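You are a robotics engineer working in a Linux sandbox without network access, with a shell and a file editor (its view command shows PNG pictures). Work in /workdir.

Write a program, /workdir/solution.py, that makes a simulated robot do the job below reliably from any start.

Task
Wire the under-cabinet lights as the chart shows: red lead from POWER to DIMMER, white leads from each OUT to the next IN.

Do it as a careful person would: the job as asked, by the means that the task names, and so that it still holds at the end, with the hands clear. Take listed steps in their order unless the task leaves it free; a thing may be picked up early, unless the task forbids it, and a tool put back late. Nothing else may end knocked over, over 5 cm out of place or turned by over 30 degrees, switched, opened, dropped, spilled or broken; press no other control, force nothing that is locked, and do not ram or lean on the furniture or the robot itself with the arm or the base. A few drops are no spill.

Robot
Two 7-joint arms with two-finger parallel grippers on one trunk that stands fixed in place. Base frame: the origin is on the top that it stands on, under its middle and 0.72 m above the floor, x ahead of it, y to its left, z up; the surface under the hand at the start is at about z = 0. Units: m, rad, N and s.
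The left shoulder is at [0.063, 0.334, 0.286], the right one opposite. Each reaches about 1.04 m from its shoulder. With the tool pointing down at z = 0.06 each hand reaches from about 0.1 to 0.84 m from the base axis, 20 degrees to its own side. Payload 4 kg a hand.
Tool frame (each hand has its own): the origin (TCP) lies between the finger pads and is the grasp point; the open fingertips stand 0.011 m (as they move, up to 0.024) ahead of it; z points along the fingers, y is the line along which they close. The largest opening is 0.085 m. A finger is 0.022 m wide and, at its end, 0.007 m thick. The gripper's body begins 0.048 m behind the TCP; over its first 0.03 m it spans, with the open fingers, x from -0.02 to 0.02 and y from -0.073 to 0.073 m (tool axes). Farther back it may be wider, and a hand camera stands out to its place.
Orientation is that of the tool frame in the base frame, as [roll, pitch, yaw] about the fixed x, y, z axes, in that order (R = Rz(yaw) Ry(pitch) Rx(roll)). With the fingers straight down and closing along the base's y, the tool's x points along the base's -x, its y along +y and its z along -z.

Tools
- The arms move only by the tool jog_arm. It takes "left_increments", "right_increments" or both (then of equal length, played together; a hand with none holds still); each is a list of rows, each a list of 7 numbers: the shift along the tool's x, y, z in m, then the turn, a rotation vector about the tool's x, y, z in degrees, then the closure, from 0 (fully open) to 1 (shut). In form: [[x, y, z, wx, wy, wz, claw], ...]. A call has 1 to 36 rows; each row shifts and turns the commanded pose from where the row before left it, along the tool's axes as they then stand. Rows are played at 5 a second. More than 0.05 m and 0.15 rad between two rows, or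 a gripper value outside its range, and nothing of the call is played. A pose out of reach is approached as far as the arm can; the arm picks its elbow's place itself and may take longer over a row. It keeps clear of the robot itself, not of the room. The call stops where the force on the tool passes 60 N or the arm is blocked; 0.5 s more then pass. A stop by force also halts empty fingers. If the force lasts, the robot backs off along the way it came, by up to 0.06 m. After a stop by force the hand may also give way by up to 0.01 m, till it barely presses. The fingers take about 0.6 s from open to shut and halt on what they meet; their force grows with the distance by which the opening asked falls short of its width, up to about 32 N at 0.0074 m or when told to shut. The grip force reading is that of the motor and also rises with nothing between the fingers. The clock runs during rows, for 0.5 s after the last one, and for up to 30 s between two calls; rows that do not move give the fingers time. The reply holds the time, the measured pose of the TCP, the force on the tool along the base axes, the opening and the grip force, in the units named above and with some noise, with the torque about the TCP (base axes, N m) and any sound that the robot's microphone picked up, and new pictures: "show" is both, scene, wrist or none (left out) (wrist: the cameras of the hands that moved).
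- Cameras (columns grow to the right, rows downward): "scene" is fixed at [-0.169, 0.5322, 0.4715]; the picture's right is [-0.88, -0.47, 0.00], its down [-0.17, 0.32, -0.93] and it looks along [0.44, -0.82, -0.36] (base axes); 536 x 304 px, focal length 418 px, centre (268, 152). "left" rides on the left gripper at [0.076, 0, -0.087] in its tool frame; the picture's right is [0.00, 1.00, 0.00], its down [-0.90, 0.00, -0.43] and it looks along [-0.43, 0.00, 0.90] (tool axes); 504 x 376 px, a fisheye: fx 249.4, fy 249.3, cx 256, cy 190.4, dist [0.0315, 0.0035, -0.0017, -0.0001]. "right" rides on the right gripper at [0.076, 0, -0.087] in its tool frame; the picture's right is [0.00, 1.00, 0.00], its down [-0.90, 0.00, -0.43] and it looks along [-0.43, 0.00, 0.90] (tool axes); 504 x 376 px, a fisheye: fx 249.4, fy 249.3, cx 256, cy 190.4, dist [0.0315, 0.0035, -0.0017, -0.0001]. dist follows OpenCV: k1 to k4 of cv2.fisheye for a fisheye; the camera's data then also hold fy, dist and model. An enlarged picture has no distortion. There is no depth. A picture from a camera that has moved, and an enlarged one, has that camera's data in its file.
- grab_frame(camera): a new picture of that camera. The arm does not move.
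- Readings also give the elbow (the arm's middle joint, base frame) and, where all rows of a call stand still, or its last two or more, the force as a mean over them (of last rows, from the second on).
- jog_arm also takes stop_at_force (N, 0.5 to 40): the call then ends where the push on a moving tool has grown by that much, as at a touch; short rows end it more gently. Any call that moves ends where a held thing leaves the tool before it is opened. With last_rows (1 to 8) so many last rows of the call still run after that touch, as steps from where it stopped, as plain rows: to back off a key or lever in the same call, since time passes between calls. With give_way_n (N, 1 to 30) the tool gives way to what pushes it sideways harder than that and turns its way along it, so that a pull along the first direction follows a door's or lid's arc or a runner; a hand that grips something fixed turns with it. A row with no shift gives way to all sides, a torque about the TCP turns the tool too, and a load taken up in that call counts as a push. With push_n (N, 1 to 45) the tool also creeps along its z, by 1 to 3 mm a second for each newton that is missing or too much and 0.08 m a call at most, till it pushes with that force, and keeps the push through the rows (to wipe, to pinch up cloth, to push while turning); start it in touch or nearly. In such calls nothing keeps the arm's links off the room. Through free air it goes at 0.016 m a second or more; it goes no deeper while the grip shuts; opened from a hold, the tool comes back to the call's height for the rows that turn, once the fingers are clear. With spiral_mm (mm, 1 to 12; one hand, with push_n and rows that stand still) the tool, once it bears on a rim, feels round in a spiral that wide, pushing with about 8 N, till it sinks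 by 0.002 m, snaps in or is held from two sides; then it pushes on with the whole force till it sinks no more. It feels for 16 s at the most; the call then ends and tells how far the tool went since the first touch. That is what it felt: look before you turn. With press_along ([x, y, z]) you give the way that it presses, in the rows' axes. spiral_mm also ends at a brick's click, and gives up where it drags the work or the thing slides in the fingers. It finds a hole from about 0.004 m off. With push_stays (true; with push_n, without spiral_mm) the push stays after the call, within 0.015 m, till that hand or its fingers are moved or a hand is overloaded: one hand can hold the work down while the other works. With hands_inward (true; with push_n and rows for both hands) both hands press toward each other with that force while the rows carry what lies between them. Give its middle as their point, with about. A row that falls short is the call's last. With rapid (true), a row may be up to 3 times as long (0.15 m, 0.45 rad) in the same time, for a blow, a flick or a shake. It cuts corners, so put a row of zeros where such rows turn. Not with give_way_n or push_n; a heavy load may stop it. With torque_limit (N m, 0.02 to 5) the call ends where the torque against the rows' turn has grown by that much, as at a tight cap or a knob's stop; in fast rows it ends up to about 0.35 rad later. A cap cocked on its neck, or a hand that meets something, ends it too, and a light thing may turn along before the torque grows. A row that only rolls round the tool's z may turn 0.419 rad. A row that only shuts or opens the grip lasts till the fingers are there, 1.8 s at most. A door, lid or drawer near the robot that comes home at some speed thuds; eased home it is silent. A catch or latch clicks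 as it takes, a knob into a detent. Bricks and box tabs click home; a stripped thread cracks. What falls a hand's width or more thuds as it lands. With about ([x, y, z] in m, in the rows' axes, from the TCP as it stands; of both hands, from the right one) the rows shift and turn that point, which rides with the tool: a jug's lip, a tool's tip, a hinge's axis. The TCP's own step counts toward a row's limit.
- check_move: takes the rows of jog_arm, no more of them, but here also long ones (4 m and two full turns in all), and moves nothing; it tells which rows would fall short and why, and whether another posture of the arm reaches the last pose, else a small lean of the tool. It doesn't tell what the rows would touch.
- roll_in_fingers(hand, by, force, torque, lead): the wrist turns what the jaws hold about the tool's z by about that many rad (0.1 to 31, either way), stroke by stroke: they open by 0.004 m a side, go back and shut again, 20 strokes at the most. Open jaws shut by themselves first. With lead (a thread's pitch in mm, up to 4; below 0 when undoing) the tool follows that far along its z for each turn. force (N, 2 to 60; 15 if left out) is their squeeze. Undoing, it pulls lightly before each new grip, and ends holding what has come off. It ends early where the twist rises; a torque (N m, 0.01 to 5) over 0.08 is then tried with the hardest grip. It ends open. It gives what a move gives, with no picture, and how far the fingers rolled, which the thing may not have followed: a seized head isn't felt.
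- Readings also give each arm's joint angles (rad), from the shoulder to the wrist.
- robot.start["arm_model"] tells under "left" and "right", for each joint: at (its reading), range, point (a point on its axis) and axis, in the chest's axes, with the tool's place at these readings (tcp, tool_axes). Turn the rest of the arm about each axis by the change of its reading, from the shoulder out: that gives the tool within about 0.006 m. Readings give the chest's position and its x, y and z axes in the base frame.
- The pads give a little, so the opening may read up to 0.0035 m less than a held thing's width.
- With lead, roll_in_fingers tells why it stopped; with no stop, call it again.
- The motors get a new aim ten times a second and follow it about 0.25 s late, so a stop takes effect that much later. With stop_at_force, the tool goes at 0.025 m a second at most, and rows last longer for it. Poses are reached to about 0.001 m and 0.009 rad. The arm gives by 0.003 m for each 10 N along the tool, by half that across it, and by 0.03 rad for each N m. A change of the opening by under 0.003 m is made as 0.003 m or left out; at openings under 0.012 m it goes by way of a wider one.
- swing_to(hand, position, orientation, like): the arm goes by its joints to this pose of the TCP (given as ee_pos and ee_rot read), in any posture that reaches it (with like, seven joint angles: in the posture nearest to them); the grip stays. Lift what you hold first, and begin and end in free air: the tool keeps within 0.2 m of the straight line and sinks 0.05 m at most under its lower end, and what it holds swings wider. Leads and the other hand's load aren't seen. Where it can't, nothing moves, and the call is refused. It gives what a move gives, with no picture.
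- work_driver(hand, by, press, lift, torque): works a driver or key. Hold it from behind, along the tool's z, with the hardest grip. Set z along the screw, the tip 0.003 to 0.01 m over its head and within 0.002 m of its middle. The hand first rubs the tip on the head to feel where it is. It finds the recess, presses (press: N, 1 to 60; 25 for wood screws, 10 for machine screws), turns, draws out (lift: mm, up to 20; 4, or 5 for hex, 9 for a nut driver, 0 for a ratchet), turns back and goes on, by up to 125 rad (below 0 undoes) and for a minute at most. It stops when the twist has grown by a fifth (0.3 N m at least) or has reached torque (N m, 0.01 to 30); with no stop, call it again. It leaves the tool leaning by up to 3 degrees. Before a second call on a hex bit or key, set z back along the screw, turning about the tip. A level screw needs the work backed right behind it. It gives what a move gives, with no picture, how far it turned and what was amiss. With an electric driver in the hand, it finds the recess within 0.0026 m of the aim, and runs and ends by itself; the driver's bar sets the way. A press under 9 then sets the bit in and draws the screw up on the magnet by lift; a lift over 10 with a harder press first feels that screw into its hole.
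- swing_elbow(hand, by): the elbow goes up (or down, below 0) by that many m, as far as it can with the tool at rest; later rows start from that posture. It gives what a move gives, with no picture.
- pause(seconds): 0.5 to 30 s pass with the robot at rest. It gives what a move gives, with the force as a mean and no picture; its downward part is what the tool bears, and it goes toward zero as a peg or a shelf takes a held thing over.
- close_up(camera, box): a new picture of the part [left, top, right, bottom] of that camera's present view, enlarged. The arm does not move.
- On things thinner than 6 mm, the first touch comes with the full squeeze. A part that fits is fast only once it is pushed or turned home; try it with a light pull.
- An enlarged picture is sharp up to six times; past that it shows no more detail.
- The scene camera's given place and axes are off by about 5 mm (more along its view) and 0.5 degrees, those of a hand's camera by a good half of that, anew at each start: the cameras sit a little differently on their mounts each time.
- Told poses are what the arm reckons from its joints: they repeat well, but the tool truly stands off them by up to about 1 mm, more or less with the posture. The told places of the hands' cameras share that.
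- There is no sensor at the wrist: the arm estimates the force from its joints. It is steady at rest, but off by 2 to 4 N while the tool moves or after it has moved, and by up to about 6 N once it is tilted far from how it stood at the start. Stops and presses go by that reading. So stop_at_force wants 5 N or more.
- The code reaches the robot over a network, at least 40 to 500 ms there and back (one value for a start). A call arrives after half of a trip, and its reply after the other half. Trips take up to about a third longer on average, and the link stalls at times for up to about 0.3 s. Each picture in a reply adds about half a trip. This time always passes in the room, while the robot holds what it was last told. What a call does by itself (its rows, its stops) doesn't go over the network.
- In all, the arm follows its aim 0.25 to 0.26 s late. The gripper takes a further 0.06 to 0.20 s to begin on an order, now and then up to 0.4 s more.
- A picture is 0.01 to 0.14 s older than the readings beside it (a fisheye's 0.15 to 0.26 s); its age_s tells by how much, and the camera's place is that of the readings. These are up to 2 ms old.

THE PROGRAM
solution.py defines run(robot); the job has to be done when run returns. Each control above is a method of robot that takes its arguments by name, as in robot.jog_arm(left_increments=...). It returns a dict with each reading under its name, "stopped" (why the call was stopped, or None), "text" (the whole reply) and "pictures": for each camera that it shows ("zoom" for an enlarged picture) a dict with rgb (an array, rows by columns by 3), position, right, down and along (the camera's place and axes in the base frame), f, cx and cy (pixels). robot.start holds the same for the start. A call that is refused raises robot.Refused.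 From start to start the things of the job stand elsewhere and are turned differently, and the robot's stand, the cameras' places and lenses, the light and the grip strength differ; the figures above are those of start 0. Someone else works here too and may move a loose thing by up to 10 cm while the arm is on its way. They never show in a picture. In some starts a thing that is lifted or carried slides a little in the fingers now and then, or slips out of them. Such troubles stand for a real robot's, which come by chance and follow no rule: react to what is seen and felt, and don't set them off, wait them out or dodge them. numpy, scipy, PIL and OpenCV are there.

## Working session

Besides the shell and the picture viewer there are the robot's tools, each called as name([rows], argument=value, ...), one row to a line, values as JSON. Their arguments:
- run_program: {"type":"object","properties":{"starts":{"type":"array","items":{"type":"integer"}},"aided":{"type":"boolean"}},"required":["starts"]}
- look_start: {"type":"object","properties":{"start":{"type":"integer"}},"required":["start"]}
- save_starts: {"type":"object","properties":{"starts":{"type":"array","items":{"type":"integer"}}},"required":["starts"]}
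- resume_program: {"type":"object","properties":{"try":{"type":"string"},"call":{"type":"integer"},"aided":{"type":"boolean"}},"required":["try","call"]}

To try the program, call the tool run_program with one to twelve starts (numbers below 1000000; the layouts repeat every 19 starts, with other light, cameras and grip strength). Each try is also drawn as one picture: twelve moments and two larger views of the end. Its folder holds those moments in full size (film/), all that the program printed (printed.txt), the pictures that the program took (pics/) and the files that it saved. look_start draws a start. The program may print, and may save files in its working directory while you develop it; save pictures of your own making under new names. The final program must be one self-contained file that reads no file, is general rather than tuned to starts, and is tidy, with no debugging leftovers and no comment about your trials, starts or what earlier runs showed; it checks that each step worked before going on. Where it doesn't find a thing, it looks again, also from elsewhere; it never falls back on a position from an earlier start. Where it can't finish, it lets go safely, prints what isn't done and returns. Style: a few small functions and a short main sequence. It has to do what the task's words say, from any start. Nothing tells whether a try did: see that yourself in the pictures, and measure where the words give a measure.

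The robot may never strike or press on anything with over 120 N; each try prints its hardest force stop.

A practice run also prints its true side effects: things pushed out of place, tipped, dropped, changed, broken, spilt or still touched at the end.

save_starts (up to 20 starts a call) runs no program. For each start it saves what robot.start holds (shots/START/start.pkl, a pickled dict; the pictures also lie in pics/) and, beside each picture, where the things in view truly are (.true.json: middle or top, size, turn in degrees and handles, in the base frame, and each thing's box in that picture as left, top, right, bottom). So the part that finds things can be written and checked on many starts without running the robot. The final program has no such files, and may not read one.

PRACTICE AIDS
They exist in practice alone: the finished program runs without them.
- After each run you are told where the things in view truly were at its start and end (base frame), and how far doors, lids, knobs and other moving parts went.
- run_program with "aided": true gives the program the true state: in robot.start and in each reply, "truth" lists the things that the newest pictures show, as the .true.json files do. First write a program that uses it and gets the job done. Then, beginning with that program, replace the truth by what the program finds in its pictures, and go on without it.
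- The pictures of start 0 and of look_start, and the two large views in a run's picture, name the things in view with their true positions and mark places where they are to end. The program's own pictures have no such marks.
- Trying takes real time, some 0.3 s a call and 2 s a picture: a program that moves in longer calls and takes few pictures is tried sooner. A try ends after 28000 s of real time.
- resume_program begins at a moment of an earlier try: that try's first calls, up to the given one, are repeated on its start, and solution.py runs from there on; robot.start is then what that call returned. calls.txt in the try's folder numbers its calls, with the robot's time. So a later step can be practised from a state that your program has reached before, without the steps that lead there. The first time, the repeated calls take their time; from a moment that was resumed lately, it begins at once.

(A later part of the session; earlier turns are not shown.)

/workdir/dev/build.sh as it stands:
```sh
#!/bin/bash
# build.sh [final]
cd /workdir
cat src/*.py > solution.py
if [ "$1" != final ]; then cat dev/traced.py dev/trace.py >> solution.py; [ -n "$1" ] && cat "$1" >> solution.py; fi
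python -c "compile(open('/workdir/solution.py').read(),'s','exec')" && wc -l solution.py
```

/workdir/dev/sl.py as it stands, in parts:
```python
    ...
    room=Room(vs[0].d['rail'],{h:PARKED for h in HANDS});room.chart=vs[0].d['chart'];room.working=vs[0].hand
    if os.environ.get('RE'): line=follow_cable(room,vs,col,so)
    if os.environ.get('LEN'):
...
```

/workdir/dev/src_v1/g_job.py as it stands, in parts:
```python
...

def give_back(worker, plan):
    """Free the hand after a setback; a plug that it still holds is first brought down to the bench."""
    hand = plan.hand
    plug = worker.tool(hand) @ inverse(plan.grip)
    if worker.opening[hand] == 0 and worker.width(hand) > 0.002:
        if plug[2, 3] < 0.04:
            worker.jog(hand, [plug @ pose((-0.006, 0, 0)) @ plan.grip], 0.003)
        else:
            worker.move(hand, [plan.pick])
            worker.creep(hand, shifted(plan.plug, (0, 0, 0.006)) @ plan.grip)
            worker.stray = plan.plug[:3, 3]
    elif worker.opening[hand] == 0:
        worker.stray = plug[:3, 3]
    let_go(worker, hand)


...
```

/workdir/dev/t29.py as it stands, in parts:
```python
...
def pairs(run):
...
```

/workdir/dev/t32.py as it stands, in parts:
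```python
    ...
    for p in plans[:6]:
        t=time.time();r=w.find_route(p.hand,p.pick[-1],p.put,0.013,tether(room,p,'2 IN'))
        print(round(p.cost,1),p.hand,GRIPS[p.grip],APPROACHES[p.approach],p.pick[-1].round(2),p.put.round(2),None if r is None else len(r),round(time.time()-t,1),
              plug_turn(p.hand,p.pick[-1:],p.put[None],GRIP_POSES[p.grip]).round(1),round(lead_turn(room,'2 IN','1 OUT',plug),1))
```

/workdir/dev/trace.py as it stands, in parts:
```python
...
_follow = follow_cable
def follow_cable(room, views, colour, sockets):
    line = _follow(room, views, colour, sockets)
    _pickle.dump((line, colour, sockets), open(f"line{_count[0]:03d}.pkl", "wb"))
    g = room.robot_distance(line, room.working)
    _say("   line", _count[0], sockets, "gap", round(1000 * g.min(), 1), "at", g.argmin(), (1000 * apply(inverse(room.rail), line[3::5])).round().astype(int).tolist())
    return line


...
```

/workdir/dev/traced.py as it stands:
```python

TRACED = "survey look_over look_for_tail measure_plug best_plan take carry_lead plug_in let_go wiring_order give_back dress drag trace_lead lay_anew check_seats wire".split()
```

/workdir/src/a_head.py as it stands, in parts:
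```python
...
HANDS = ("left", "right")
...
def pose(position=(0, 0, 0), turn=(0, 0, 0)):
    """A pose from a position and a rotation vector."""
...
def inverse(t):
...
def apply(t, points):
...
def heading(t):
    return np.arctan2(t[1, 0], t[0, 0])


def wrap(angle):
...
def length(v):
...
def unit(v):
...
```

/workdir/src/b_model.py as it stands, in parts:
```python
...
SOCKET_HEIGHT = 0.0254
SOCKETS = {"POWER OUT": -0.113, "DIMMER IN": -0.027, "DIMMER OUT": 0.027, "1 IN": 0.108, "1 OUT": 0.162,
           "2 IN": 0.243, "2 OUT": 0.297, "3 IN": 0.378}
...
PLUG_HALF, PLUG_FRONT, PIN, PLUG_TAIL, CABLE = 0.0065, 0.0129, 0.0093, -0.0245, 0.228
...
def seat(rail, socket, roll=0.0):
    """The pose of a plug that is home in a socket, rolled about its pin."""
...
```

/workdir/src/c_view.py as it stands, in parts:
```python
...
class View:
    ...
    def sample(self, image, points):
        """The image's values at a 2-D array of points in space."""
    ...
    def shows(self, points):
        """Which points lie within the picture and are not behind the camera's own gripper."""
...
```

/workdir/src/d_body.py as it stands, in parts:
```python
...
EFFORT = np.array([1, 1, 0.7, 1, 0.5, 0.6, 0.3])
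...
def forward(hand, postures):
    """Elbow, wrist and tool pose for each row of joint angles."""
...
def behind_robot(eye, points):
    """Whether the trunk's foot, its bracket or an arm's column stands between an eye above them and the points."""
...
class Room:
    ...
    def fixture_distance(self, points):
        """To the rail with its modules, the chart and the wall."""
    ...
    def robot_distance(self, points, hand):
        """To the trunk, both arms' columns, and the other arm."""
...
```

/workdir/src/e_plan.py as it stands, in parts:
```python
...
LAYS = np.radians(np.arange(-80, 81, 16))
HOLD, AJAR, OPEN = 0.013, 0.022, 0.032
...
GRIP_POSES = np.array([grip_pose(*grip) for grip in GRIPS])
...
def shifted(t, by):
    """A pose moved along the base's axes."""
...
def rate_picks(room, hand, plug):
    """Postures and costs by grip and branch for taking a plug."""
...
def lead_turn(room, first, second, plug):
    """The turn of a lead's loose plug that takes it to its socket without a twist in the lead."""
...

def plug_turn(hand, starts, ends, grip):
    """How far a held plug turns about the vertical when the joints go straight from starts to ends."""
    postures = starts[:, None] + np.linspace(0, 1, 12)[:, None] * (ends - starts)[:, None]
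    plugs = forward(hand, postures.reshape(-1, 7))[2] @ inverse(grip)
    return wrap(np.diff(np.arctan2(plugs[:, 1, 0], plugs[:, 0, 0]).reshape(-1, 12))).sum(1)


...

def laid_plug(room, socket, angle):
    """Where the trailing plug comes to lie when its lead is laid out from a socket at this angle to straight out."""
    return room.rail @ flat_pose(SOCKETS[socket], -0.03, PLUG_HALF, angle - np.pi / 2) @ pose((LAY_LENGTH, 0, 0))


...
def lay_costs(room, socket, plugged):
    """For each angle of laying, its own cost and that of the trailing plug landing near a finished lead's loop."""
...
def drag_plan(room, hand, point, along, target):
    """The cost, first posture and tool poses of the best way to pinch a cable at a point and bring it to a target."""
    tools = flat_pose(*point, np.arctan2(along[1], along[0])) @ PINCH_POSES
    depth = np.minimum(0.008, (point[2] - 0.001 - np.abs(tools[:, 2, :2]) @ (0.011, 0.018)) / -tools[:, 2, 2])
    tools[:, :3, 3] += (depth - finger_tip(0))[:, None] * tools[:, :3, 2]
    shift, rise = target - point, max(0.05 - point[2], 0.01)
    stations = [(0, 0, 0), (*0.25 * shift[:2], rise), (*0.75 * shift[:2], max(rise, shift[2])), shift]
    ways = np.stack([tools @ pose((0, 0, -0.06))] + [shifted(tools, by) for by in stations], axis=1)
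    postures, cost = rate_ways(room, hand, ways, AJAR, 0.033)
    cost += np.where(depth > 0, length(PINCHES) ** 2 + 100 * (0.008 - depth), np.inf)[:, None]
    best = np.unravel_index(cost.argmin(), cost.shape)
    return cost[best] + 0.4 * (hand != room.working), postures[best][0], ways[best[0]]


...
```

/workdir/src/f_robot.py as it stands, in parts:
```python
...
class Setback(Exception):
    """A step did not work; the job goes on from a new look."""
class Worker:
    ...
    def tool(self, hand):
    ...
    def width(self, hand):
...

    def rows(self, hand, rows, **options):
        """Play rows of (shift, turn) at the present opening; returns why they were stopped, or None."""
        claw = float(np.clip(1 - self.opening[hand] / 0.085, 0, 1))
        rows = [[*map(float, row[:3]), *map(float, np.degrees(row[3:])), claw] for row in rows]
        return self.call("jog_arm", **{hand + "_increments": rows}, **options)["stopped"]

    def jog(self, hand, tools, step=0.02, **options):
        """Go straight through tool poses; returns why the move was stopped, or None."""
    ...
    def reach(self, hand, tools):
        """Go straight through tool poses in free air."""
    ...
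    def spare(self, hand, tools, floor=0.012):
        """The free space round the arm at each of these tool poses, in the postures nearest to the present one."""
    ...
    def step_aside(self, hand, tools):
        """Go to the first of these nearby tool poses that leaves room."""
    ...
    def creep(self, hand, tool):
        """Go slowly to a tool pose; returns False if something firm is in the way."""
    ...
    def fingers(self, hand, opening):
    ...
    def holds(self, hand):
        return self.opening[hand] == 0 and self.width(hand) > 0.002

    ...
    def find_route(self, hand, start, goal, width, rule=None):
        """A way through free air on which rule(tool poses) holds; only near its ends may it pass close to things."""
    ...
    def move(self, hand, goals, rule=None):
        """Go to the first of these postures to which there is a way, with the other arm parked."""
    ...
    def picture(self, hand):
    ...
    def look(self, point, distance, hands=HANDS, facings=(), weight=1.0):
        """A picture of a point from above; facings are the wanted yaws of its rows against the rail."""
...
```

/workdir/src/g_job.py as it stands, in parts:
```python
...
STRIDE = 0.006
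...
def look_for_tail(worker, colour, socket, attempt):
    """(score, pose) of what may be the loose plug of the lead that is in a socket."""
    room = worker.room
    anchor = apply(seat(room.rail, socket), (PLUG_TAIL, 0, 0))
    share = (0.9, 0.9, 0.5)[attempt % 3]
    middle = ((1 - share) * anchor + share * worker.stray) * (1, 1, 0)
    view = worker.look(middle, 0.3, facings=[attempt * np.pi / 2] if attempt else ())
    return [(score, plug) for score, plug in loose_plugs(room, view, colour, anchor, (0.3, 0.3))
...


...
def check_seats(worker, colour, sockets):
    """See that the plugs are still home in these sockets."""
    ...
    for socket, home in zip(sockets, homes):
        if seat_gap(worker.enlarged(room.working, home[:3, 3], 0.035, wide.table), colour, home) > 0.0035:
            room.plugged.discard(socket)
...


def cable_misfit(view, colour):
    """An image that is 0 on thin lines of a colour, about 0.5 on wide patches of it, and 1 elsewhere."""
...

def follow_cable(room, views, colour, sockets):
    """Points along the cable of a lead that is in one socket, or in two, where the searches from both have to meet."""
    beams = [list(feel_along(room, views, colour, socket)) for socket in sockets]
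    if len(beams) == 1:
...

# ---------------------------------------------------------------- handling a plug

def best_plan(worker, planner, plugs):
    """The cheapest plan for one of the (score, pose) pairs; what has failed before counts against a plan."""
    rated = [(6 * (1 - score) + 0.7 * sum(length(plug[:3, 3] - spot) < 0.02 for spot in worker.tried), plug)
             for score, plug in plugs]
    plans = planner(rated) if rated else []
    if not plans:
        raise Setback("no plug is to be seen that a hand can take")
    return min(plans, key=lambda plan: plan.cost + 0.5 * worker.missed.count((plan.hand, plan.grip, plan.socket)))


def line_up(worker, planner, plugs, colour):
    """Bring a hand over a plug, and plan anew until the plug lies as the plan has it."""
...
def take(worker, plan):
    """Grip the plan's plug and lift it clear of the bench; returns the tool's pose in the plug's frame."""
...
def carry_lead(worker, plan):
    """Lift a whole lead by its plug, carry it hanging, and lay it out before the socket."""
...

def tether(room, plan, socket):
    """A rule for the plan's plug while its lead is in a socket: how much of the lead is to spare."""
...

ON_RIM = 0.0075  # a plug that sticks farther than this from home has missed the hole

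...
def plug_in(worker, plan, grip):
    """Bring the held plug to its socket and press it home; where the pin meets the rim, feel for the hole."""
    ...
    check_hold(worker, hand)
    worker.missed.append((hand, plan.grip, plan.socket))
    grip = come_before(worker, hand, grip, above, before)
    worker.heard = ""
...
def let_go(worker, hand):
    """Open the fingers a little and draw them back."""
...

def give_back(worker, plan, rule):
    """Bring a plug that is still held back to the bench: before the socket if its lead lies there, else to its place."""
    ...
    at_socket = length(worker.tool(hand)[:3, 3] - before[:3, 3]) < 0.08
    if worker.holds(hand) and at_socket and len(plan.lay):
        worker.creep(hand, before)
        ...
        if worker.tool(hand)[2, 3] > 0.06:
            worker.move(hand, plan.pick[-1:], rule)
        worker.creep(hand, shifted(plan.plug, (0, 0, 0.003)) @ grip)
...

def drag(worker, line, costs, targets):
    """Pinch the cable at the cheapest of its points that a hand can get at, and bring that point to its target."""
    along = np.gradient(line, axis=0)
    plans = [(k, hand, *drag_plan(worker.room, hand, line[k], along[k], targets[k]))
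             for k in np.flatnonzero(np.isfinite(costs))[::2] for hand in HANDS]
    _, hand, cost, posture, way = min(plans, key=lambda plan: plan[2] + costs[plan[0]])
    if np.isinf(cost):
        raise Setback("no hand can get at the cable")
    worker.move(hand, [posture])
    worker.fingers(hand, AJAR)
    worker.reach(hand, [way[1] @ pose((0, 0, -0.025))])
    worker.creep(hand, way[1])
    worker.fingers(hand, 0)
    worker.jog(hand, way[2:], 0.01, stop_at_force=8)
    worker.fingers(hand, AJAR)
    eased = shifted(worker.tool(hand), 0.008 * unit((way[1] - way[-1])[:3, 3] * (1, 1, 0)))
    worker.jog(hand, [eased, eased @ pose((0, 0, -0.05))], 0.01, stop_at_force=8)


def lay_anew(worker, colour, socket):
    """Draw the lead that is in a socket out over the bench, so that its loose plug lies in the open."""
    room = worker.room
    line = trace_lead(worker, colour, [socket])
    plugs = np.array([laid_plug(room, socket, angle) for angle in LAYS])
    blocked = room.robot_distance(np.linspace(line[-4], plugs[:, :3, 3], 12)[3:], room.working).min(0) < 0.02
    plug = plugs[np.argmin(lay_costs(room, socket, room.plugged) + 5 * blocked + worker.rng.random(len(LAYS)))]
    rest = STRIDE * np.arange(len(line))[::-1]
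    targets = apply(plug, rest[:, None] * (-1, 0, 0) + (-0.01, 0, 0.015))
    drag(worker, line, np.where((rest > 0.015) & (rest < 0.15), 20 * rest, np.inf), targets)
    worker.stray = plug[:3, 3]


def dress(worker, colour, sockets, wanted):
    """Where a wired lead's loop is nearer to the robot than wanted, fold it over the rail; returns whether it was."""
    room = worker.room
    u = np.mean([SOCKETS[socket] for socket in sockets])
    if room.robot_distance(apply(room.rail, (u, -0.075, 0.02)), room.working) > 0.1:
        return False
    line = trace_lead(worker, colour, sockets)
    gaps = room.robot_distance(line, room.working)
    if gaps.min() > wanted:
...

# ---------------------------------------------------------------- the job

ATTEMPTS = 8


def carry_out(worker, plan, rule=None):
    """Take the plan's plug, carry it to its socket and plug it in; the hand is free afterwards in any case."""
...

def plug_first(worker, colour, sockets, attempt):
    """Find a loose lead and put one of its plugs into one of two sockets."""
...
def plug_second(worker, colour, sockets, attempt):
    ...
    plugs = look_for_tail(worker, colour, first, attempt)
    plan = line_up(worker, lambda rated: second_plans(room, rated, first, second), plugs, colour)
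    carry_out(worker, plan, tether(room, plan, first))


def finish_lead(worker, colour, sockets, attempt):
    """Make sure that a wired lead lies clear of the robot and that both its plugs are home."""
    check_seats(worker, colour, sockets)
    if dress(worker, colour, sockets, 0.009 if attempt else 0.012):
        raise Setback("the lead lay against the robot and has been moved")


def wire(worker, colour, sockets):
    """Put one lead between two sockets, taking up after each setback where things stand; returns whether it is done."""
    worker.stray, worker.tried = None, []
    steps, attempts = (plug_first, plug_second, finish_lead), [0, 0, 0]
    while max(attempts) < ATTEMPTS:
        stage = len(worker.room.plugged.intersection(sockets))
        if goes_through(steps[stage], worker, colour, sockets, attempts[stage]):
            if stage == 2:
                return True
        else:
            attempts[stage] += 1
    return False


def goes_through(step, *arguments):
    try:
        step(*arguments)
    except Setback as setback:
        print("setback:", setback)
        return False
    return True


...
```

```bash
cd /workdir && cp -r src dev/src_v3 && cat > dev/ed.py <<'EOF'
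def sub(f,*pairs):
    p='/workdir/src/'+f;s=open(p).read()
    for a,b in zip(pairs[::2],pairs[1::2]):
        assert s.count(a)==1,(f,s.count(a),a)
        s=s.replace(a,b)
    open(p,'w').write(s)
def between(f,a,b,new):
    p='/workdir/src/'+f;s=open(p).read()
    assert s.count(a)==1,(f,s.count(a),a)
    i=s.index(a);j=s.index(b,i) if b else len(s)
    open(p,'w').write(s[:i]+new+s[j:])
EOF
cat > /tmp/e1.py <<'EOF'
exec(open('/workdir/dev/ed.py').read())
sub('a_head.py','np.arctan2(t[1, 0], t[0, 0])','np.arctan2(t[..., 1, 0], t[..., 0, 0])')
s=open('/workdir/src/b_model.py').read()
open('/workdir/src/b_model.py','w').write(s+'''

def anchor_of(rail, socket):
    """Where the cable leaves the plug that is home in a socket."""
    return apply(seat(rail, socket), (PLUG_TAIL, 0, 0))
''')
between('e_plan.py','def plug_turn(','def laid_plug(','''def tether(room, socket, hand, grip):
    """A rule for tool poses while the held plug's lead is in a socket: how much of the lead is to spare."""
    anchor = anchor_of(room.rail, socket)

    def slack(tools):
        tails = (tools @ inverse(grip) @ (PLUG_TAIL, 0, 0, 1))[..., :3]
        line = np.linspace(anchor, tails, 8)[2:]
        return np.minimum(CABLE - 0.02 - length(tails - anchor), room.robot_distance(line, hand).min(0) + 0.03)

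    return slack


@dataclass
class Plan:
    """How one plug gets into one socket; grip and approach are indices, pick, put and lay hold postures.

    The plan for a lead's first plug has a lay, that for its second plug a tether.
    """
    cost: float
    hand: str
    plug: np.ndarray
    grip: int
    pick: np.ndarray
    socket: str
    approach: int
    put: np.ndarray
    lay: np.ndarray = None
    tether: callable = None


def second_plans(room, plugs, first, second):
    """Plans for one of the (cost, plug) pairs that may be the loose end of the lead in the socket first."""
    plans = []
    for hand, (extra, plug) in itertools.product(HANDS, plugs):
        picks, pick_cost = rate_picks(room, hand, plug)
        postures, put_cost = room.puts[hand, second]
        for g, grip in enumerate(GRIP_POSES):
            cost = pick_cost[g][:, None, None] + put_cost[g]
            if np.isinf(cost.min()):
                continue
            a, r, b = np.nonzero(cost < cost.min() + 1.5)
            starts, ends, slack = picks[g, a, -1], postures[g, r, b, 0], tether(room, first, hand, grip)
            tools = forward(hand, np.linspace(starts, ends, 10).reshape(-1, 7))[2].reshape(10, -1, 4, 4)
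            turn = wrap(np.diff(heading(tools @ inverse(grip)), axis=0)).sum(0)
            twisted = np.abs(turn - lead_turn(room, first, second, plug)) > np.pi
            total = extra + cost[a, r, b] + 4.0 * twisted + 0.3 * length((ends - starts) * EFFORT)
            for kind in set(twisted):
                k = np.where(twisted == kind, total, np.inf).argmin()
                detour = 10 * max(-slack(tools[:, k]).min(), 0)
                plans.append(Plan(total[k] + detour, hand, plug, g, picks[g, a[k]], second, r[k], ends[k], tether=slack))
    return plans


''')
sub('e_plan.py',"depth = np.minimum(0.008,","depth = np.minimum(0.014,","100 * (0.008 - depth)","40 * (0.014 - depth)")
sub('f_robot.py',"self.width(hand) > 0.002","self.width(hand) > 0.001")
sub('g_job.py','''    anchor = apply(seat(room.rail, socket), (PLUG_TAIL, 0, 0))
    share = (0.9, 0.9, 0.5)[attempt % 3]
    middle = ((1 - share) * anchor + share * worker.stray) * (1, 1, 0)
''','''    anchor = anchor_of(room.rail, socket)
    out = -0.15 * room.rail[:3, 1] if worker.stray is None else worker.stray - anchor
    middle = (anchor + (0.9, 0.9, 0.5)[attempt % 3] * out) * (1, 1, 0)
''',
"colour, home) > 0.0035:","colour, home) > 0.0045:",
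'''    if not plans:
        raise Setback("no plug is to be seen that a hand can take")
    return min(plans, key=lambda plan: plan.cost + 0.5 * worker.missed.count((plan.hand, plan.grip, plan.socket)))
''','''    plans.sort(key=lambda plan: plan.cost + 0.5 * worker.missed.count((plan.hand, plan.grip, plan.socket)))
    for plan in plans[:10]:
        if plan.tether is None or worker.find_route(plan.hand, plan.pick[-1], plan.put, HOLD, plan.tether):
            return plan
    raise Setback("no plug is to be seen that a hand can take to its socket")
''',
'''    worker.missed.append((hand, plan.grip, plan.socket))
''','',
"at_socket and len(plan.lay):","at_socket and plan.tether is None:",
"def give_back(worker, plan, rule):","def give_back(worker, plan):",
"worker.move(hand, plan.pick[-1:], rule)","worker.move(hand, plan.pick[-1:], plan.tether)",
'''    plan = line_up(worker, lambda rated: second_plans(room, rated, first, second), plugs, colour)
    carry_out(worker, plan, tether(room, plan, first))
''','''    carry_out(worker, line_up(worker, lambda rated: second_plans(room, rated, first, second), plugs, colour))
''')
between('g_job.py','def tether(','ON_RIM =','')
between('g_job.py','def carry_out(','def plug_first(','''def carry_out(worker, plan):
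    """Take the plan's plug, carry it to its socket and plug it in; the hand is free afterwards in any case."""
    try:
        grip = take(worker, plan)
        if plan.tether is None:
            carry_lead(worker, plan)
        else:
            worker.move(plan.hand, [plan.put], plan.tether)
        plug_in(worker, plan, grip)
    except Setback:
        worker.missed.append((plan.hand, plan.grip, plan.socket))
        give_back(worker, plan)
        raise
    finally:
        let_go(worker, plan.hand)


''')
between('g_job.py','def cable_misfit(','# ---------------------------------------------------------------- handling a plug','''def cable_misfit(views, colour):
    """A measure for points in space: 0 where all views show a thin line of a colour, 1 where none shows that colour."""
    images = []
    for view in views:
        line = cv2.morphologyEx(cv2.GaussianBlur(view.edges[colour], None, 0.9), cv2.MORPH_TOPHAT,
                                cv2.getStructuringElement(cv2.MORPH_ELLIPSE, (11, 11)))
        images.append((1 - view.tint[colour] * (0.5 + 0.5 * np.tanh(line / 35))).astype(np.float32))

    def misfit(points):
        return np.mean([np.where(view.shows(points) & ~behind_robot(view.eye, points),
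                                 view.sample(image, points[None])[0], 0.5) for view, image in zip(views, images)], axis=0)

    return misfit


def feel_along(room, misfit, socket):
    """A beam search in space along the cable of the plug in a socket; yields lines and their costs at each stride."""
    rng = np.random.default_rng(0)
    lines, ahead, costs = anchor_of(room.rail, socket)[None, None], -room.rail[None, :3, 1], np.zeros(1)
    for _ in range(round(CABLE / STRIDE)):
        parent = np.repeat(np.arange(len(lines)), 20000 // len(lines))
        turned = unit(ahead[parent] + rng.normal(size=(len(parent), 3)) * rng.uniform(0.1, 0.5, (len(parent), 1)))
        points = lines[parent, -1] + STRIDE * turned
        inside = ((room.fixture_distance(points) <= 0) | (room.robot_distance(points, room.working) < -0.012)
                  | (points[:, 2] < 0.001))
        total = costs[parent] + misfit(points) + 0.5 * length(turned - ahead[parent]) ** 2 + 2 * inside
        order = np.argsort(total)
        cells = np.round(points[order] / 0.003) @ (1, 2e3, 4e6)
        best = order[np.sort(np.unique(cells, return_index=True)[1])[:700]]
        lines, ahead, costs = np.hstack([lines[parent[best]], points[best, None]]), turned[best], total[best]
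        yield lines, costs


def follow_cable(room, misfit, sockets):
    """Points along the cable of a lead that is in one socket, or in two, where the searches from both have to meet."""
    beams = [list(feel_along(room, misfit, socket)) for socket in sockets]
    if len(beams) == 1:
        return beams[0][-1][0][0]
    joined = []
    for (out, out_costs), (back, back_costs) in zip(beams[0], beams[1][::-1]):
        apart = cdist(out[:, -1], back[:, -2]) + cdist(out[:, -2], back[:, -1])
        total = out_costs[:, None] + back_costs + 150 * apart
        i, j = np.unravel_index(total.argmin(), total.shape)
        joined.append((total[i, j], np.vstack([out[i, :-1], back[j, -2::-1]])))
    return min(joined, key=lambda line: line[0])[1]


def trace_lead(worker, colour, sockets):
    """Look from four places at a lead that is in one or two sockets; returns points along it, and the doubt of each."""
    room = worker.room
    out, distance = (0.05, 0.24) if len(sockets) > 1 else (0.09, 0.33)
    middle = apply(room.rail, (np.mean([SOCKETS[socket] for socket in sockets]), -out, SOCKET_HEIGHT))
    views = [worker.look(middle, distance, facings=(np.pi, np.pi / 2, -np.pi / 2))]
    for slant in ((0.42, 0.35, 1), (0, 0.75, 1), (-0.42, 0.35, 1)):
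        turn = np.cross(unit(views[0].eye - middle), unit(room.rail[:3, :3] @ slant))
        worker.step_aside(room.working, [pose(middle, share * turn) @ pose(-middle) @ views[0].tool
                                         for share in (1, 0.75, 0.5, 0.25, 0)])
        views.append(worker.picture(room.working))
    misfit = cable_misfit(views, colour)
    line = follow_cable(room, misfit, sockets)
    return line, ndimage.uniform_filter1d(misfit(line), 5)


''')
between('g_job.py','def drag(','# ---------------------------------------------------------------- the job','''def drag(worker, line, costs, targets):
    """Pinch the cable at the cheapest of its points that a hand can get at, and bring that point to its target."""
    along = unit(np.gradient(line, axis=0))
    costs = costs + np.abs(along[:, 2]) + [worker.tries_near(point) for point in line]
    plans = [(k, hand, *drag_plan(worker.room, hand, line[k], along[k], targets[k]))
             for k in np.flatnonzero(np.isfinite(costs))[::2] for hand in HANDS]
    k, hand, cost, posture, way = min(plans, key=lambda plan: plan[2] + costs[plan[0]])
    if np.isinf(cost):
        raise Setback("no hand can get at the cable")
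    worker.tried.append(line[k])
    worker.move(hand, [posture])
    worker.fingers(hand, AJAR)
    worker.reach(hand, [way[1] @ pose((0, 0, -0.03))])
    worker.creep(hand, way[1])
    worker.fingers(hand, 0)
    if not worker.holds(hand):
        let_go(worker, hand)
        raise Setback("the fingers missed the cable")
    worker.jog(hand, way[2:], 0.01, stop_at_force=8)
    worker.fingers(hand, AJAR)
    eased = shifted(worker.tool(hand), 0.008 * unit((way[1] - way[-1])[:3, 3] * (1, 1, 0)))
    worker.jog(hand, [eased, eased @ pose((0, 0, -0.05))], 0.01, stop_at_force=8)


def lay_anew(worker, colour, socket):
    """Draw the lead that is in a socket out over the bench, so that its loose plug lies in the open."""
    room = worker.room
    line, doubt = trace_lead(worker, colour, [socket])
    plugs = np.array([laid_plug(room, socket, angle) for angle in LAYS])
    blocked = room.robot_distance(np.linspace(line[-4], plugs[:, :3, 3], 12)[3:], room.working).min(0) < 0.02
    plug = plugs[np.argmin(lay_costs(room, socket, room.plugged) + 5 * blocked + worker.rng.random(len(LAYS)))]
    rest = STRIDE * np.arange(len(line))[::-1]
    targets = apply(plug, rest[:, None] * (-1, 0, 0) + (-0.01, 0, 0.015))
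    drag(worker, line, np.where((rest > 0.015) & (rest < 0.15), 20 * rest + 3 * doubt, np.inf), targets)
    worker.stray = plug[:3, 3]


def fold_over_rail(worker, line, doubt):
    """Fold a wired lead's loop back over the rail, taking it by the leg that is nearer to the robot."""
    room = worker.room
    if room.robot_distance(line, room.working).argmin() > len(line) / 2:
        line, doubt = line[::-1], doubt[::-1]
    along = STRIDE * np.arange(len(line))
    leg, tails = np.minimum(along, along[::-1]), np.where((along < along[::-1])[:, None], line[0], line[-1])
    over = (line[0] + line[-1]) / 2 + room.rail[:3, :3] @ (0, 0.077, 0.035)
    targets = tails + (leg[:, None] - 0.018) * unit(over - tails)
    targets[:, 2] = 0.065
    costs = 30 * np.maximum(along - CABLE / 2, 0) - 25 * leg + 3 * doubt
    drag(worker, line, np.where(leg > 0.04, costs, np.inf), targets)


''')
between('g_job.py','def finish_lead(','def goes_through(','''def finish_lead(worker, colour, sockets, attempt):
    """Make sure that both plugs of a wired lead are home and that its loop lies clear of the robot."""
    room = worker.room
    check_seats(worker, colour, sockets)
    loop = apply(room.rail, (np.mean([SOCKETS[socket] for socket in sockets]), -0.075, 0.02))
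    if room.robot_distance(loop, room.working) > 0.1:
        return
    line, doubt = trace_lead(worker, colour, sockets)
    if room.robot_distance(line, room.working).min() < (0.009 if attempt else 0.012):
        fold_over_rail(worker, line, doubt)
        check_seats(worker, colour, sockets)
        if room.robot_distance(trace_lead(worker, colour, sockets)[0], room.working).min() < 0.009:
            raise Setback("the lead still lies against the robot")


def wire(worker, colour, sockets):
    """Put one lead between two sockets, taking up after each setback where things stand; returns whether it is done."""
    worker.stray = None
    steps, attempts = (plug_first, plug_second, finish_lead), [0, 0, 0]
    while np.less(attempts, ATTEMPTS).all():
        stage = len(worker.room.plugged.intersection(sockets))
        if not goes_through(steps[stage], worker, colour, sockets, attempts[stage]):
            attempts[stage] += 1
        elif stage == 2:
            return True
    return False


''')
sub('g_job.py',"ATTEMPTS = 8","ATTEMPTS = (8, 8, 4)  # for a lead's first plug, for its second, and for finishing it",
'''    rated = [(6 * (1 - score) + 0.7 * sum(length(plug[:3, 3] - spot) < 0.02 for spot in worker.tried), plug)
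             for score, plug in plugs]
''','''    rated = [(6 * (1 - score) + 0.7 * worker.tries_near(plug[:3, 3]), plug) for score, plug in plugs]
''')
sub('f_robot.py','''    def rows(self, hand''','''    def tries_near(self, point):
        return sum(length(point - spot) < 0.02 for spot in self.tried)

    def rows(self, hand''')
EOF
python /tmp/e1.py && python - <<'EOF'
import re
p='/workdir/dev/trace.py';s=open(p).read()
s=s.replace('''def follow_cable(room, views, colour, sockets):
    line = _follow(room, views, colour, sockets)
''','''def follow_cable(room, misfit, sockets):
    line = _follow(room, misfit, sockets)
    colour = "red" if set(sockets) & {"POWER OUT", "DIMMER IN"} else "white"
''').replace('''"at", g.argmin(),''','''"at", g.argmin(), "misfit", round(float(misfit(line).mean()), 2),''')
open(p,'w').write(s)
p='/workdir/dev/traced.py';s=open(p).read().replace('dress','fold_over_rail finish_lead');open(p,'w').write(s)
p='/workdir/dev/sl.py';s=open(p).read().replace('follow_cable(room,vs,col,so)','follow_cable(room,cable_misfit(vs,col),so)').replace('[-3:]]','[-4:]]').replace("'012'","'0123'");open(p,'w').write(s)
p='/workdir/dev/t32.py';s=open(p).read().replace("tether(room,p,'2 IN')","p.tether");s=s[:s.index(",\n              plug_turn")]+")\n";open(p,'w').write(s)
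EOF
time python dev/t32.py | cut -c1-200
```

```text
{('left', 'POWER OUT'): 0.3, ('left', 'DIMMER IN'): 0.3, ('left', 'DIMMER OUT'): 0.3, ('left', '1 IN'): 0.3, ('left', '1 OUT'): 0.4, ('left', '2 IN'): inf, ('left', '2 OUT'): 0.7, ('left', '3 IN'): 1.
2 IN [6.5 inf inf inf inf inf 8.8 8.5 6.2 6.2 6.4]
1 OUT [inf inf inf inf inf inf inf inf inf inf inf]
5.7 right (1, np.float64(0.6632251157578453)) (np.float64(0.0), 0.004) [-2.04  0.66 -0.    2.08  0.01  1.07  0.01] [ 0.25  0.52 -0.    2.35 -0.13  0.94 -0.06] 1 0.0
5.9 right (1, np.float64(0.4886921905584123)) (np.float64(-0.2617993877991494), 0.004) [-2.04  0.53 -0.    2.21  0.01  0.89  0.01] [ 0.56  0.43 -0.    2.39 -0.01  0.87 -0.53] 1 0.0
6.4 right (-1, np.float64(0.4886921905584123)) (np.float64(-0.2617993877991494), 0.004) [-2.59  0.66 -0.77  2.21  0.41  0.99  2.61] [-0.26  0.77 -1.21  2.39 -2.61 -1.07 -1.41] None 3.0
6.8 right (-1, np.float64(0.4886921905584123)) (np.float64(-0.2617993877991494), 0.004) [-1.3   0.83  1.11  2.21 -0.61  1.12 -2.3 ] [ 0.22  0.47 -0.44  2.39  0.16  0.88  2.35] 2 0.2
7.0 right (-1, np.float64(0.6632251157578453)) (np.float64(0.0), 0.004) [-1.38  0.93  1.01  2.08  2.61 -1.26  0.76] [ 1.01  0.83  1.12  2.35 -0.58  1.21 -2.4 ] None 3.0
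7.3 right (-1, np.float64(0.6632251157578453)) (np.float64(0.0), 0.004) [-1.38  0.93  1.01  2.08 -0.53  1.26 -2.38] [-0.5   0.83 -1.12  2.35  0.43  1.06  2.2 ] 3 0.2
5.6 right (1, np.float64(0.6632251157578453)) (np.float64(0.0), 0.004) [-1.66  0.68 -0.    2.   -0.    1.12 -0.  ] [ 0.25  0.52 -0.    2.35 -0.13  0.94 -0.06] 1 0.0
5.8 right (1, np.float64(0.4886921905584123)) (np.float64(-0.2617993877991494), 0.004) [-1.66  0.56 -0.    2.13 -0.    0.94 -0.  ] [ 0.56  0.43 -0.    2.39 -0.01  0.87 -0.53] 1 0.0
5.8 right (-1, np.float64(0.08726646259971647)) (np.float64(-0.6981317007977318), 0.004) [-2.43  0.48 -1.03  2.47  0.71  0.62  2.3 ] [ 0.67  0.68 -0.75  2.38 -2.6  -1.08 -1.88] None 3.1
6.2 right (1, np.float64(0.08726646259971647)) (np.float64(-0.6981317007977318), 0.004) [-1.66  0.31 -0.    2.47 -0.    0.45 -0.  ] [ 1.21  0.56 -0.    2.38  0.25  0.9  -1.39] 3 0.1
6.4 right (-1, np.float64(0.4886921905584123)) (np.float64(-0.2617993877991494), 0.004) [-2.37  0.85 -1.09  2.13  0.61  1.17  2.34] [-0.26  0.77 -1.21  2.39 -2.61 -1.07 -1.41] None 3.3
6.7 right (-1, np.float64(0.08726646259971647)) (np.float64(-0.6981317007977318), 0.004) [-0.88  0.48  1.03  2.47 -0.71  0.62 -2.3 ] [ 1.21  0.56 -0.    2.38  0.25  0.9   1.76] 2 0.2
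real	0m18.891s
user	0m18.685s
sys	0m0.398s
```

```bash
cd /workdir && dev/build.sh && python -c "import solution"; rm -f log.txt
```

```text
1639 solution.py
```

run_program(starts=[40,56,32,35,19,23,25])

```text
start 40: the program ran to its end; ended at 1223 s after 765 calls; force stops 1, the hardest at 75 N; side effects: undercab white1 lead is still touched; picture: runs/034_start40/film.png
truly, at the start (base frame, m): red lead middle [0.3, -0.405, 0.003]; red plug middle [0.299, -0.273, 0.007], turned -30.0 degrees; red plug middle [0.302, -0.536, 0.007], turned -14.0 degrees; white lead middle [0.264, -0.07, 0.003]; white plug middle [0.264, 0.062, 0.007], turned -22.0 degrees; white plug middle [0.264, -0.202, 0.007], turned -39.0 degrees; white lead middle [0.325, -0.038, 0.003]; white plug middle [0.33, 0.094, 0.007], turned -24.0 degrees; white plug middle [0.32, -0.17, 0.007], turned -41.0 degrees; white lead middle [0.347, -0.442, 0.003]; white plug middle [0.351, -0.31, 0.007], turned -23.0 degrees; white plug middle [0.344, -0.573, 0.007], turned -40.0 degrees; wiring chart middle [0.508, -0.227, 0.133], turned -83.0 degrees
truly, at the end (base frame, m): red lead middle [0.058, -0.064, 0.013]; red plug middle [0.125, -0.086, 0.025], turned -71.0 degrees; red plug middle [0.118, 0.0, 0.025], turned 67.0 degrees; white lead middle [0.051, -0.259, 0.026]; white plug middle [0.097, -0.28, 0.015], turned 89.0 degrees; white plug middle [0.138, -0.274, 0.025], turned 96.0 degrees; white lead middle [0.064, -0.196, 0.013]; white plug middle [0.13, -0.14, 0.025], turned -109.0 degrees; white plug middle [0.136, -0.221, 0.025], turned 169.0 degrees; white lead middle [0.085, -0.457, 0.025]; white plug middle [0.158, -0.49, 0.025], turned -172.0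 degrees
setback: swing_to was refused: it found no way there; nothing moved
setback: what lies there is not a plug
setback: what lies there is not a plug
setback: the right arm did not get through: stopped (left hand): the force on the tool passed its limit at 75 N (the readings are from after the stop); the commanded pose is now the measured one
setback: the right arm did not get through: stopped (right hand): the held thing left the tool; the commanded pose is now the measured one
setback: no plug is to be seen that a hand can take to its socket
setback: no plug is to be seen that a hand can take to its socket
setback: the right arm did not get through: stopped (right hand): the held thing left the tool; the commanded pose is now the measured one
setback: the right arm did not get through: stopped (right hand): the held thing left the tool; the commanded pose is now the measured one
setback: the right hand did not get to its place: None
setback: the right hand did not get to its place: None
setback: the right hand did not get to its place: None
setback: the right hand did not get to its place: None
setback: no plug is to be seen that a hand can take to its socket
setback: no plug is to be seen that a hand can take to its socket
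setback: no plug is to be seen that a hand can take to its socket
setback: no plug is to be seen that a hand can take to its socket
setback: no plug is to be seen that a hand can take to its socket
setback: the right arm did not get through: stopped (right hand): the held thing left the tool; the commanded pose is now the measured one
setback: the right arm did not get through: stopped (right hand): the held thing left the tool; the commanded pose is now the measured one
not done: the white lead from DIMMER OUT to 1 IN
END t 1222.8 calls 765 plugged 8

start 56: the program ran to its end; ended at 1341 s after 814 calls; force stops 0; side effects: undercab red lead is still touched; picture: runs/034_start56/film.png
truly, at the start (base frame, m): red lead middle [0.319, -0.393, 0.003]; red plug middle [0.293, -0.264, 0.007], turned -19.0 degrees; red plug middle [0.346, -0.522, 0.007], turned -3.0 degrees; white lead middle [0.296, -0.062, 0.003]; white plug middle [0.293, 0.07, 0.007], turned -20.0 degrees; white plug middle [0.3, -0.193, 0.007], turned -37.0 degrees; white lead middle [0.368, 0.003, 0.003]; white plug middle [0.404, 0.129, 0.007], turned -37.0 degrees; white plug middle [0.333, -0.125, 0.007], turned -54.0 degrees; white lead middle [0.364, -0.337, 0.003]; white plug middle [0.339, -0.208, 0.007], turned -11.0 degrees; white plug middle [0.389, -0.467, 0.007], turned -28.0 degrees; wiring chart middle [0.501, -0.217, 0.133], turned -84.0 degrees
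truly, at the end (base frame, m): red lead middle [0.081, 0.002, 0.044]; red plug middle [0.134, -0.028, 0.025], turned 100.0 degrees; red plug middle [0.122, 0.057, 0.025], turned -96.0 degrees; white lead middle [0.146, -0.264, 0.061]; white plug middle [0.164, -0.297, 0.024], turned -77.0 degrees; white plug middle [0.155, -0.216, 0.025], turned 97.0 degrees; white lead middle [0.077, -0.139, 0.013]; white plug middle [0.149, -0.162, 0.025], turned -43.0 degrees; white plug middle [0.14, -0.082, 0.025], turned 50.0 degrees; white plug middle [0.171, -0.35, 0.025], turned 97.0 degrees; white plug middle [0.18, -0.431, 0.026], turned -69.0 degrees
setback: the lead still lies against the robot
setback: a plug has come out again
setback: the fingers are 0.0 m apart, so they hold no plug
setback: no plug is to be seen that a hand can take to its socket
setback: the plug is no longer where it was seen
setback: no plug is to be seen that a hand can take to its socket
setback: no hand can get at the cable
setback: no plug is to be seen that a hand can take to its socket
setback: no hand can get at the cable
setback: no plug is to be seen that a hand can take to its socket
setback: no plug is to be seen that a hand can take to its socket
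setback: no plug is to be seen that a hand can take to its socket
setback: no hand can get at the cable
setback: no plug is to be seen that a hand can take to its socket
setback: no hand can get at the cable
setback: the fingers are 0.0 m apart, so they hold no plug
setback: no hand can get at the cable
setback: the fingers are 0.0 m apart, so they hold no plug
setback: the right hand did not get to its place: None
not done: the red lead from POWER OUT to DIMMER IN
END t 1340.7 calls 814 plugged 7

start 32: the program ran to its end; ended at 1021 s after 583 calls; force stops 0; side effects: none; picture: runs/034_start32/film.png
truly, at the start (base frame, m): red lead middle [0.349, -0.372, 0.003]; red plug middle [0.332, -0.241, 0.007], turned -24.0 degrees; red plug middle [0.366, -0.503, 0.007], turned -8.0 degrees; white lead middle [0.267, 0.043, 0.003]; white plug middle [0.237, 0.171, 0.007], turned -8.0 degrees; white plug middle [0.298, -0.085, 0.007], turned -25.0 degrees; white lead middle [0.326, 0.022, 0.003]; white plug middle [0.305, 0.152, 0.007], turned -12.0 degrees; white plug middle [0.348, -0.108, 0.007], turned -29.0 degrees; white lead middle [0.393, -0.355, 0.003]; white plug middle [0.372, -0.225, 0.007], turned -12.0 degrees; white plug middle [0.415, -0.485, 0.007], turned -29.0 degrees; wiring chart middle [0.499, 0.006, 0.133], turned -87.0 degrees
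truly, at the end (base frame, m): red lead middle [0.119, 0.027, 0.068]; red plug middle [0.127, 0.072, 0.026], turned 166.0 degrees; red plug middle [0.141, -0.013, 0.025], turned -79.0 degrees; white lead middle [0.091, -0.128, 0.013]; white plug middle [0.165, -0.146, 0.025], turned -3.0 degrees; white plug middle [0.151, -0.066, 0.025], turned -62.0 degrees; white lead middle [0.137, -0.393, 0.013]; white plug middle [0.211, -0.412, 0.025], turned 103.0 degrees; white plug middle [0.197, -0.332, 0.025], turned -37.0 degrees; white lead middle [0.185, -0.239, 0.051]; white plug middle [0.174, -0.199, 0.026], turned -93.0 degrees; white plug middle [0.188, -0.279, 0.026], turned 88.0 degrees
setback: swing_to was refused: it found no way there; nothing moved
setback: the lead still lies against the robot
END t 1021.4 calls 583 plugged 8

start 35: the program ran to its end; ended at 578 s after 340 calls; force stops 0; side effects: none; picture: runs/034_start35/film.png
truly, at the start (base frame, m): red lead middle [0.345, -0.045, 0.003]; red plug middle [0.476, -0.034, 0.007], turned -116.0 degrees; red plug middle [0.214, -0.056, 0.007], turned -100.0 degrees; white lead middle [0.754, -0.034, 0.003]; white plug middle [0.885, -0.031, 0.007], turned -110.0 degrees; white plug middle [0.622, -0.038, 0.007], turned -127.0 degrees; white lead middle [0.729, -0.082, 0.003]; white plug middle [0.861, -0.076, 0.007], turned -109.0 degrees; white plug middle [0.598, -0.088, 0.007], turned -126.0 degrees; white lead middle [0.404, -0.114, 0.003]; white plug middle [0.529, -0.074, 0.007], turned -94.0 degrees; white plug middle [0.278, -0.155, 0.007], turned -111.0 degrees; wiring chart middle [0.704, -0.21, 0.133], turned 180.0 degrees
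truly, at the end (base frame, m): red lead middle [0.752, 0.176, 0.013]; red plug middle [0.808, 0.126, 0.026], turned 13.0 degrees; red plug middle [0.722, 0.124, 0.025], turned 179.0 degrees; white lead middle [0.345, 0.185, 0.012]; white plug middle [0.398, 0.117, 0.024], turned -92.0 degrees; white plug middle [0.317, 0.115, 0.025], turned 152.0 degrees; white lead middle [0.48, 0.188, 0.013]; white plug middle [0.533, 0.12, 0.025], turned 148.0 degrees; white plug middle [0.452, 0.118, 0.024], turned 98.0 degrees; white lead middle [0.608, 0.185, 0.014]; white plug middle [0.587, 0.121, 0.025], turned 67.0 degrees; white plug middle [0.668, 0.123, 0.024], turned 99.0 degrees
END t 578.3 calls 340 plugged 8

start 19: the program ran to its end; ended at 1092 s after 568 calls; force stops 0; side effects: none; picture: runs/034_start19/film.png
truly, at the start (base frame, m): red lead middle [0.319, -0.402, 0.003]; red plug middle [0.299, -0.272, 0.007], turned -22.0 degrees; red plug middle [0.339, -0.532, 0.007], turned -6.0 degrees; white lead middle [0.238, 0.029, 0.003]; white plug middle [0.212, 0.158, 0.007], turned -10.0 degrees; white plug middle [0.264, -0.101, 0.007], turned -27.0 degrees; white lead middle [0.336, -0.031, 0.003]; white plug middle [0.343, 0.1, 0.007], turned -25.0 degrees; white plug middle [0.329, -0.163, 0.007], turned -42.0 degrees; white lead middle [0.372, -0.357, 0.003]; white plug middle [0.343, -0.228, 0.007], turned -9.0 degrees; white plug middle [0.401, -0.485, 0.007], turned -26.0 degrees; wiring chart middle [0.509, -0.156, 0.133], turned -95.0 degrees
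truly, at the end (base frame, m): red lead middle [0.082, -0.018, 0.046]; red plug middle [0.098, 0.043, 0.025], turned -72.0 degrees; red plug middle [0.109, -0.042, 0.025], turned 36.0 degrees; white lead middle [0.132, -0.279, 0.06]; white plug middle [0.144, -0.309, 0.026], turned -88.0 degrees; white plug middle [0.134, -0.23, 0.025], turned -10.0 degrees; white lead middle [0.107, -0.42, 0.03]; white plug middle [0.151, -0.363, 0.025], turned 95.0 degrees; white plug middle [0.161, -0.444, 0.026], turned -69.0 degrees; white lead middle [0.058, -0.16, 0.012]; white plug middle [0.127, -0.176, 0.025], turned -82.0 degrees; white plug middle [0.117, -0.096, 0.025], turned 97.0 degrees
END t 1091.5 calls 568 plugged 8

start 23: the program ran to its end; ended at 746 s after 421 calls; force stops 0; side effects: none; picture: runs/034_start23/film.png
truly, at the start (base frame, m): red lead middle [0.422, -0.135, 0.003]; red plug middle [0.341, -0.031, 0.007], turned 7.0 degrees; red plug middle [0.503, -0.238, 0.007], turned 23.0 degrees; white lead middle [0.223, 0.147, 0.003]; white plug middle [0.144, 0.251, 0.007], turned 16.0 degrees; white plug middle [0.304, 0.042, 0.007], turned -1.0 degrees; white lead middle [0.282, 0.146, 0.003]; white plug middle [0.209, 0.255, 0.007], turned 12.0 degrees; white plug middle [0.356, 0.037, 0.007], turned -5.0 degrees; white lead middle [0.495, -0.09, 0.003]; white plug middle [0.415, 0.014, 0.007], turned 16.0 degrees; white plug middle [0.576, -0.194, 0.007], turned -1.0 degrees; wiring chart middle [0.493, 0.14, 0.133], turned -49.0 degrees
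truly, at the end (base frame, m): red lead middle [0.047, 0.044, 0.048]; red plug middle [0.059, 0.096, 0.025], turned 31.0 degrees; red plug middle [0.113, 0.028, 0.025], turned -6.0 degrees; white lead middle [0.288, -0.309, 0.013]; white plug middle [0.313, -0.226, 0.025], turned 54.0 degrees; white plug middle [0.363, -0.29, 0.025], turned 128.0 degrees; white lead middle [0.123, -0.097, 0.014]; white plug middle [0.196, -0.078, 0.025], turned -133.0 degrees; white plug middle [0.146, -0.014, 0.025], turned 146.0 degrees; white lead middle [0.206, -0.201, 0.018]; white plug middle [0.229, -0.12, 0.025], turned -64.0 degrees; white plug middle [0.28, -0.184, 0.025], turned 72.0 degrees
END t 745.9 calls 421 plugged 8

start 25: the program ran to its end; ended at 407 s after 259 calls; force stops 0; side effects: none; picture: runs/034_start25/film.png
truly, at the start (base frame, m): red lead middle [0.257, -0.366, 0.003]; red plug middle [0.271, -0.235, 0.007], turned -37.0 degrees; red plug middle [0.242, -0.497, 0.007], turned -21.0 degrees; white lead middle [0.313, 0.0, 0.003]; white plug middle [0.317, 0.131, 0.007], turned -23.0 degrees; white plug middle [0.309, -0.132, 0.007], turned -40.0 degrees; white lead middle [0.358, -0.01, 0.003]; white plug middle [0.372, 0.121, 0.007], turned -28.0 degrees; white plug middle [0.344, -0.141, 0.007], turned -45.0 degrees; white lead middle [0.316, -0.373, 0.003]; white plug middle [0.317, -0.241, 0.007], turned -22.0 degrees; white plug middle [0.316, -0.505, 0.007], turned -39.0 degrees; wiring chart middle [0.474, -0.207, 0.133], turned -98.0 degrees
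truly, at the end (base frame, m): red lead middle [0.106, 0.008, 0.03]; red plug middle [0.157, 0.059, 0.025], turned -36.0 degrees; red plug middle [0.15, -0.026, 0.026], turned -2.0 degrees; white lead middle [0.073, -0.124, 0.013]; white plug middle [0.14, -0.161, 0.025], turned -87.0 degrees; white plug middle [0.146, -0.08, 0.025], turned 47.0 degrees; white lead middle [0.358, -0.01, 0.003]; white plug middle [0.372, 0.121, 0.007], turned 10.0 degrees; white plug middle [0.344, -0.141, 0.007], turned 87.0 degrees; white lead middle [0.316, -0.373, 0.003]; white plug middle [0.317, -0.241, 0.007], turned -22.0 degrees; white plug middle [0.316, -0.505, 0.007], turned -39.0 degrees
not done: the white lead from 1 OUT to 2 IN
not done: the white lead from 2 OUT to 3 IN
END t 407.4 calls 259 plugged 4
```

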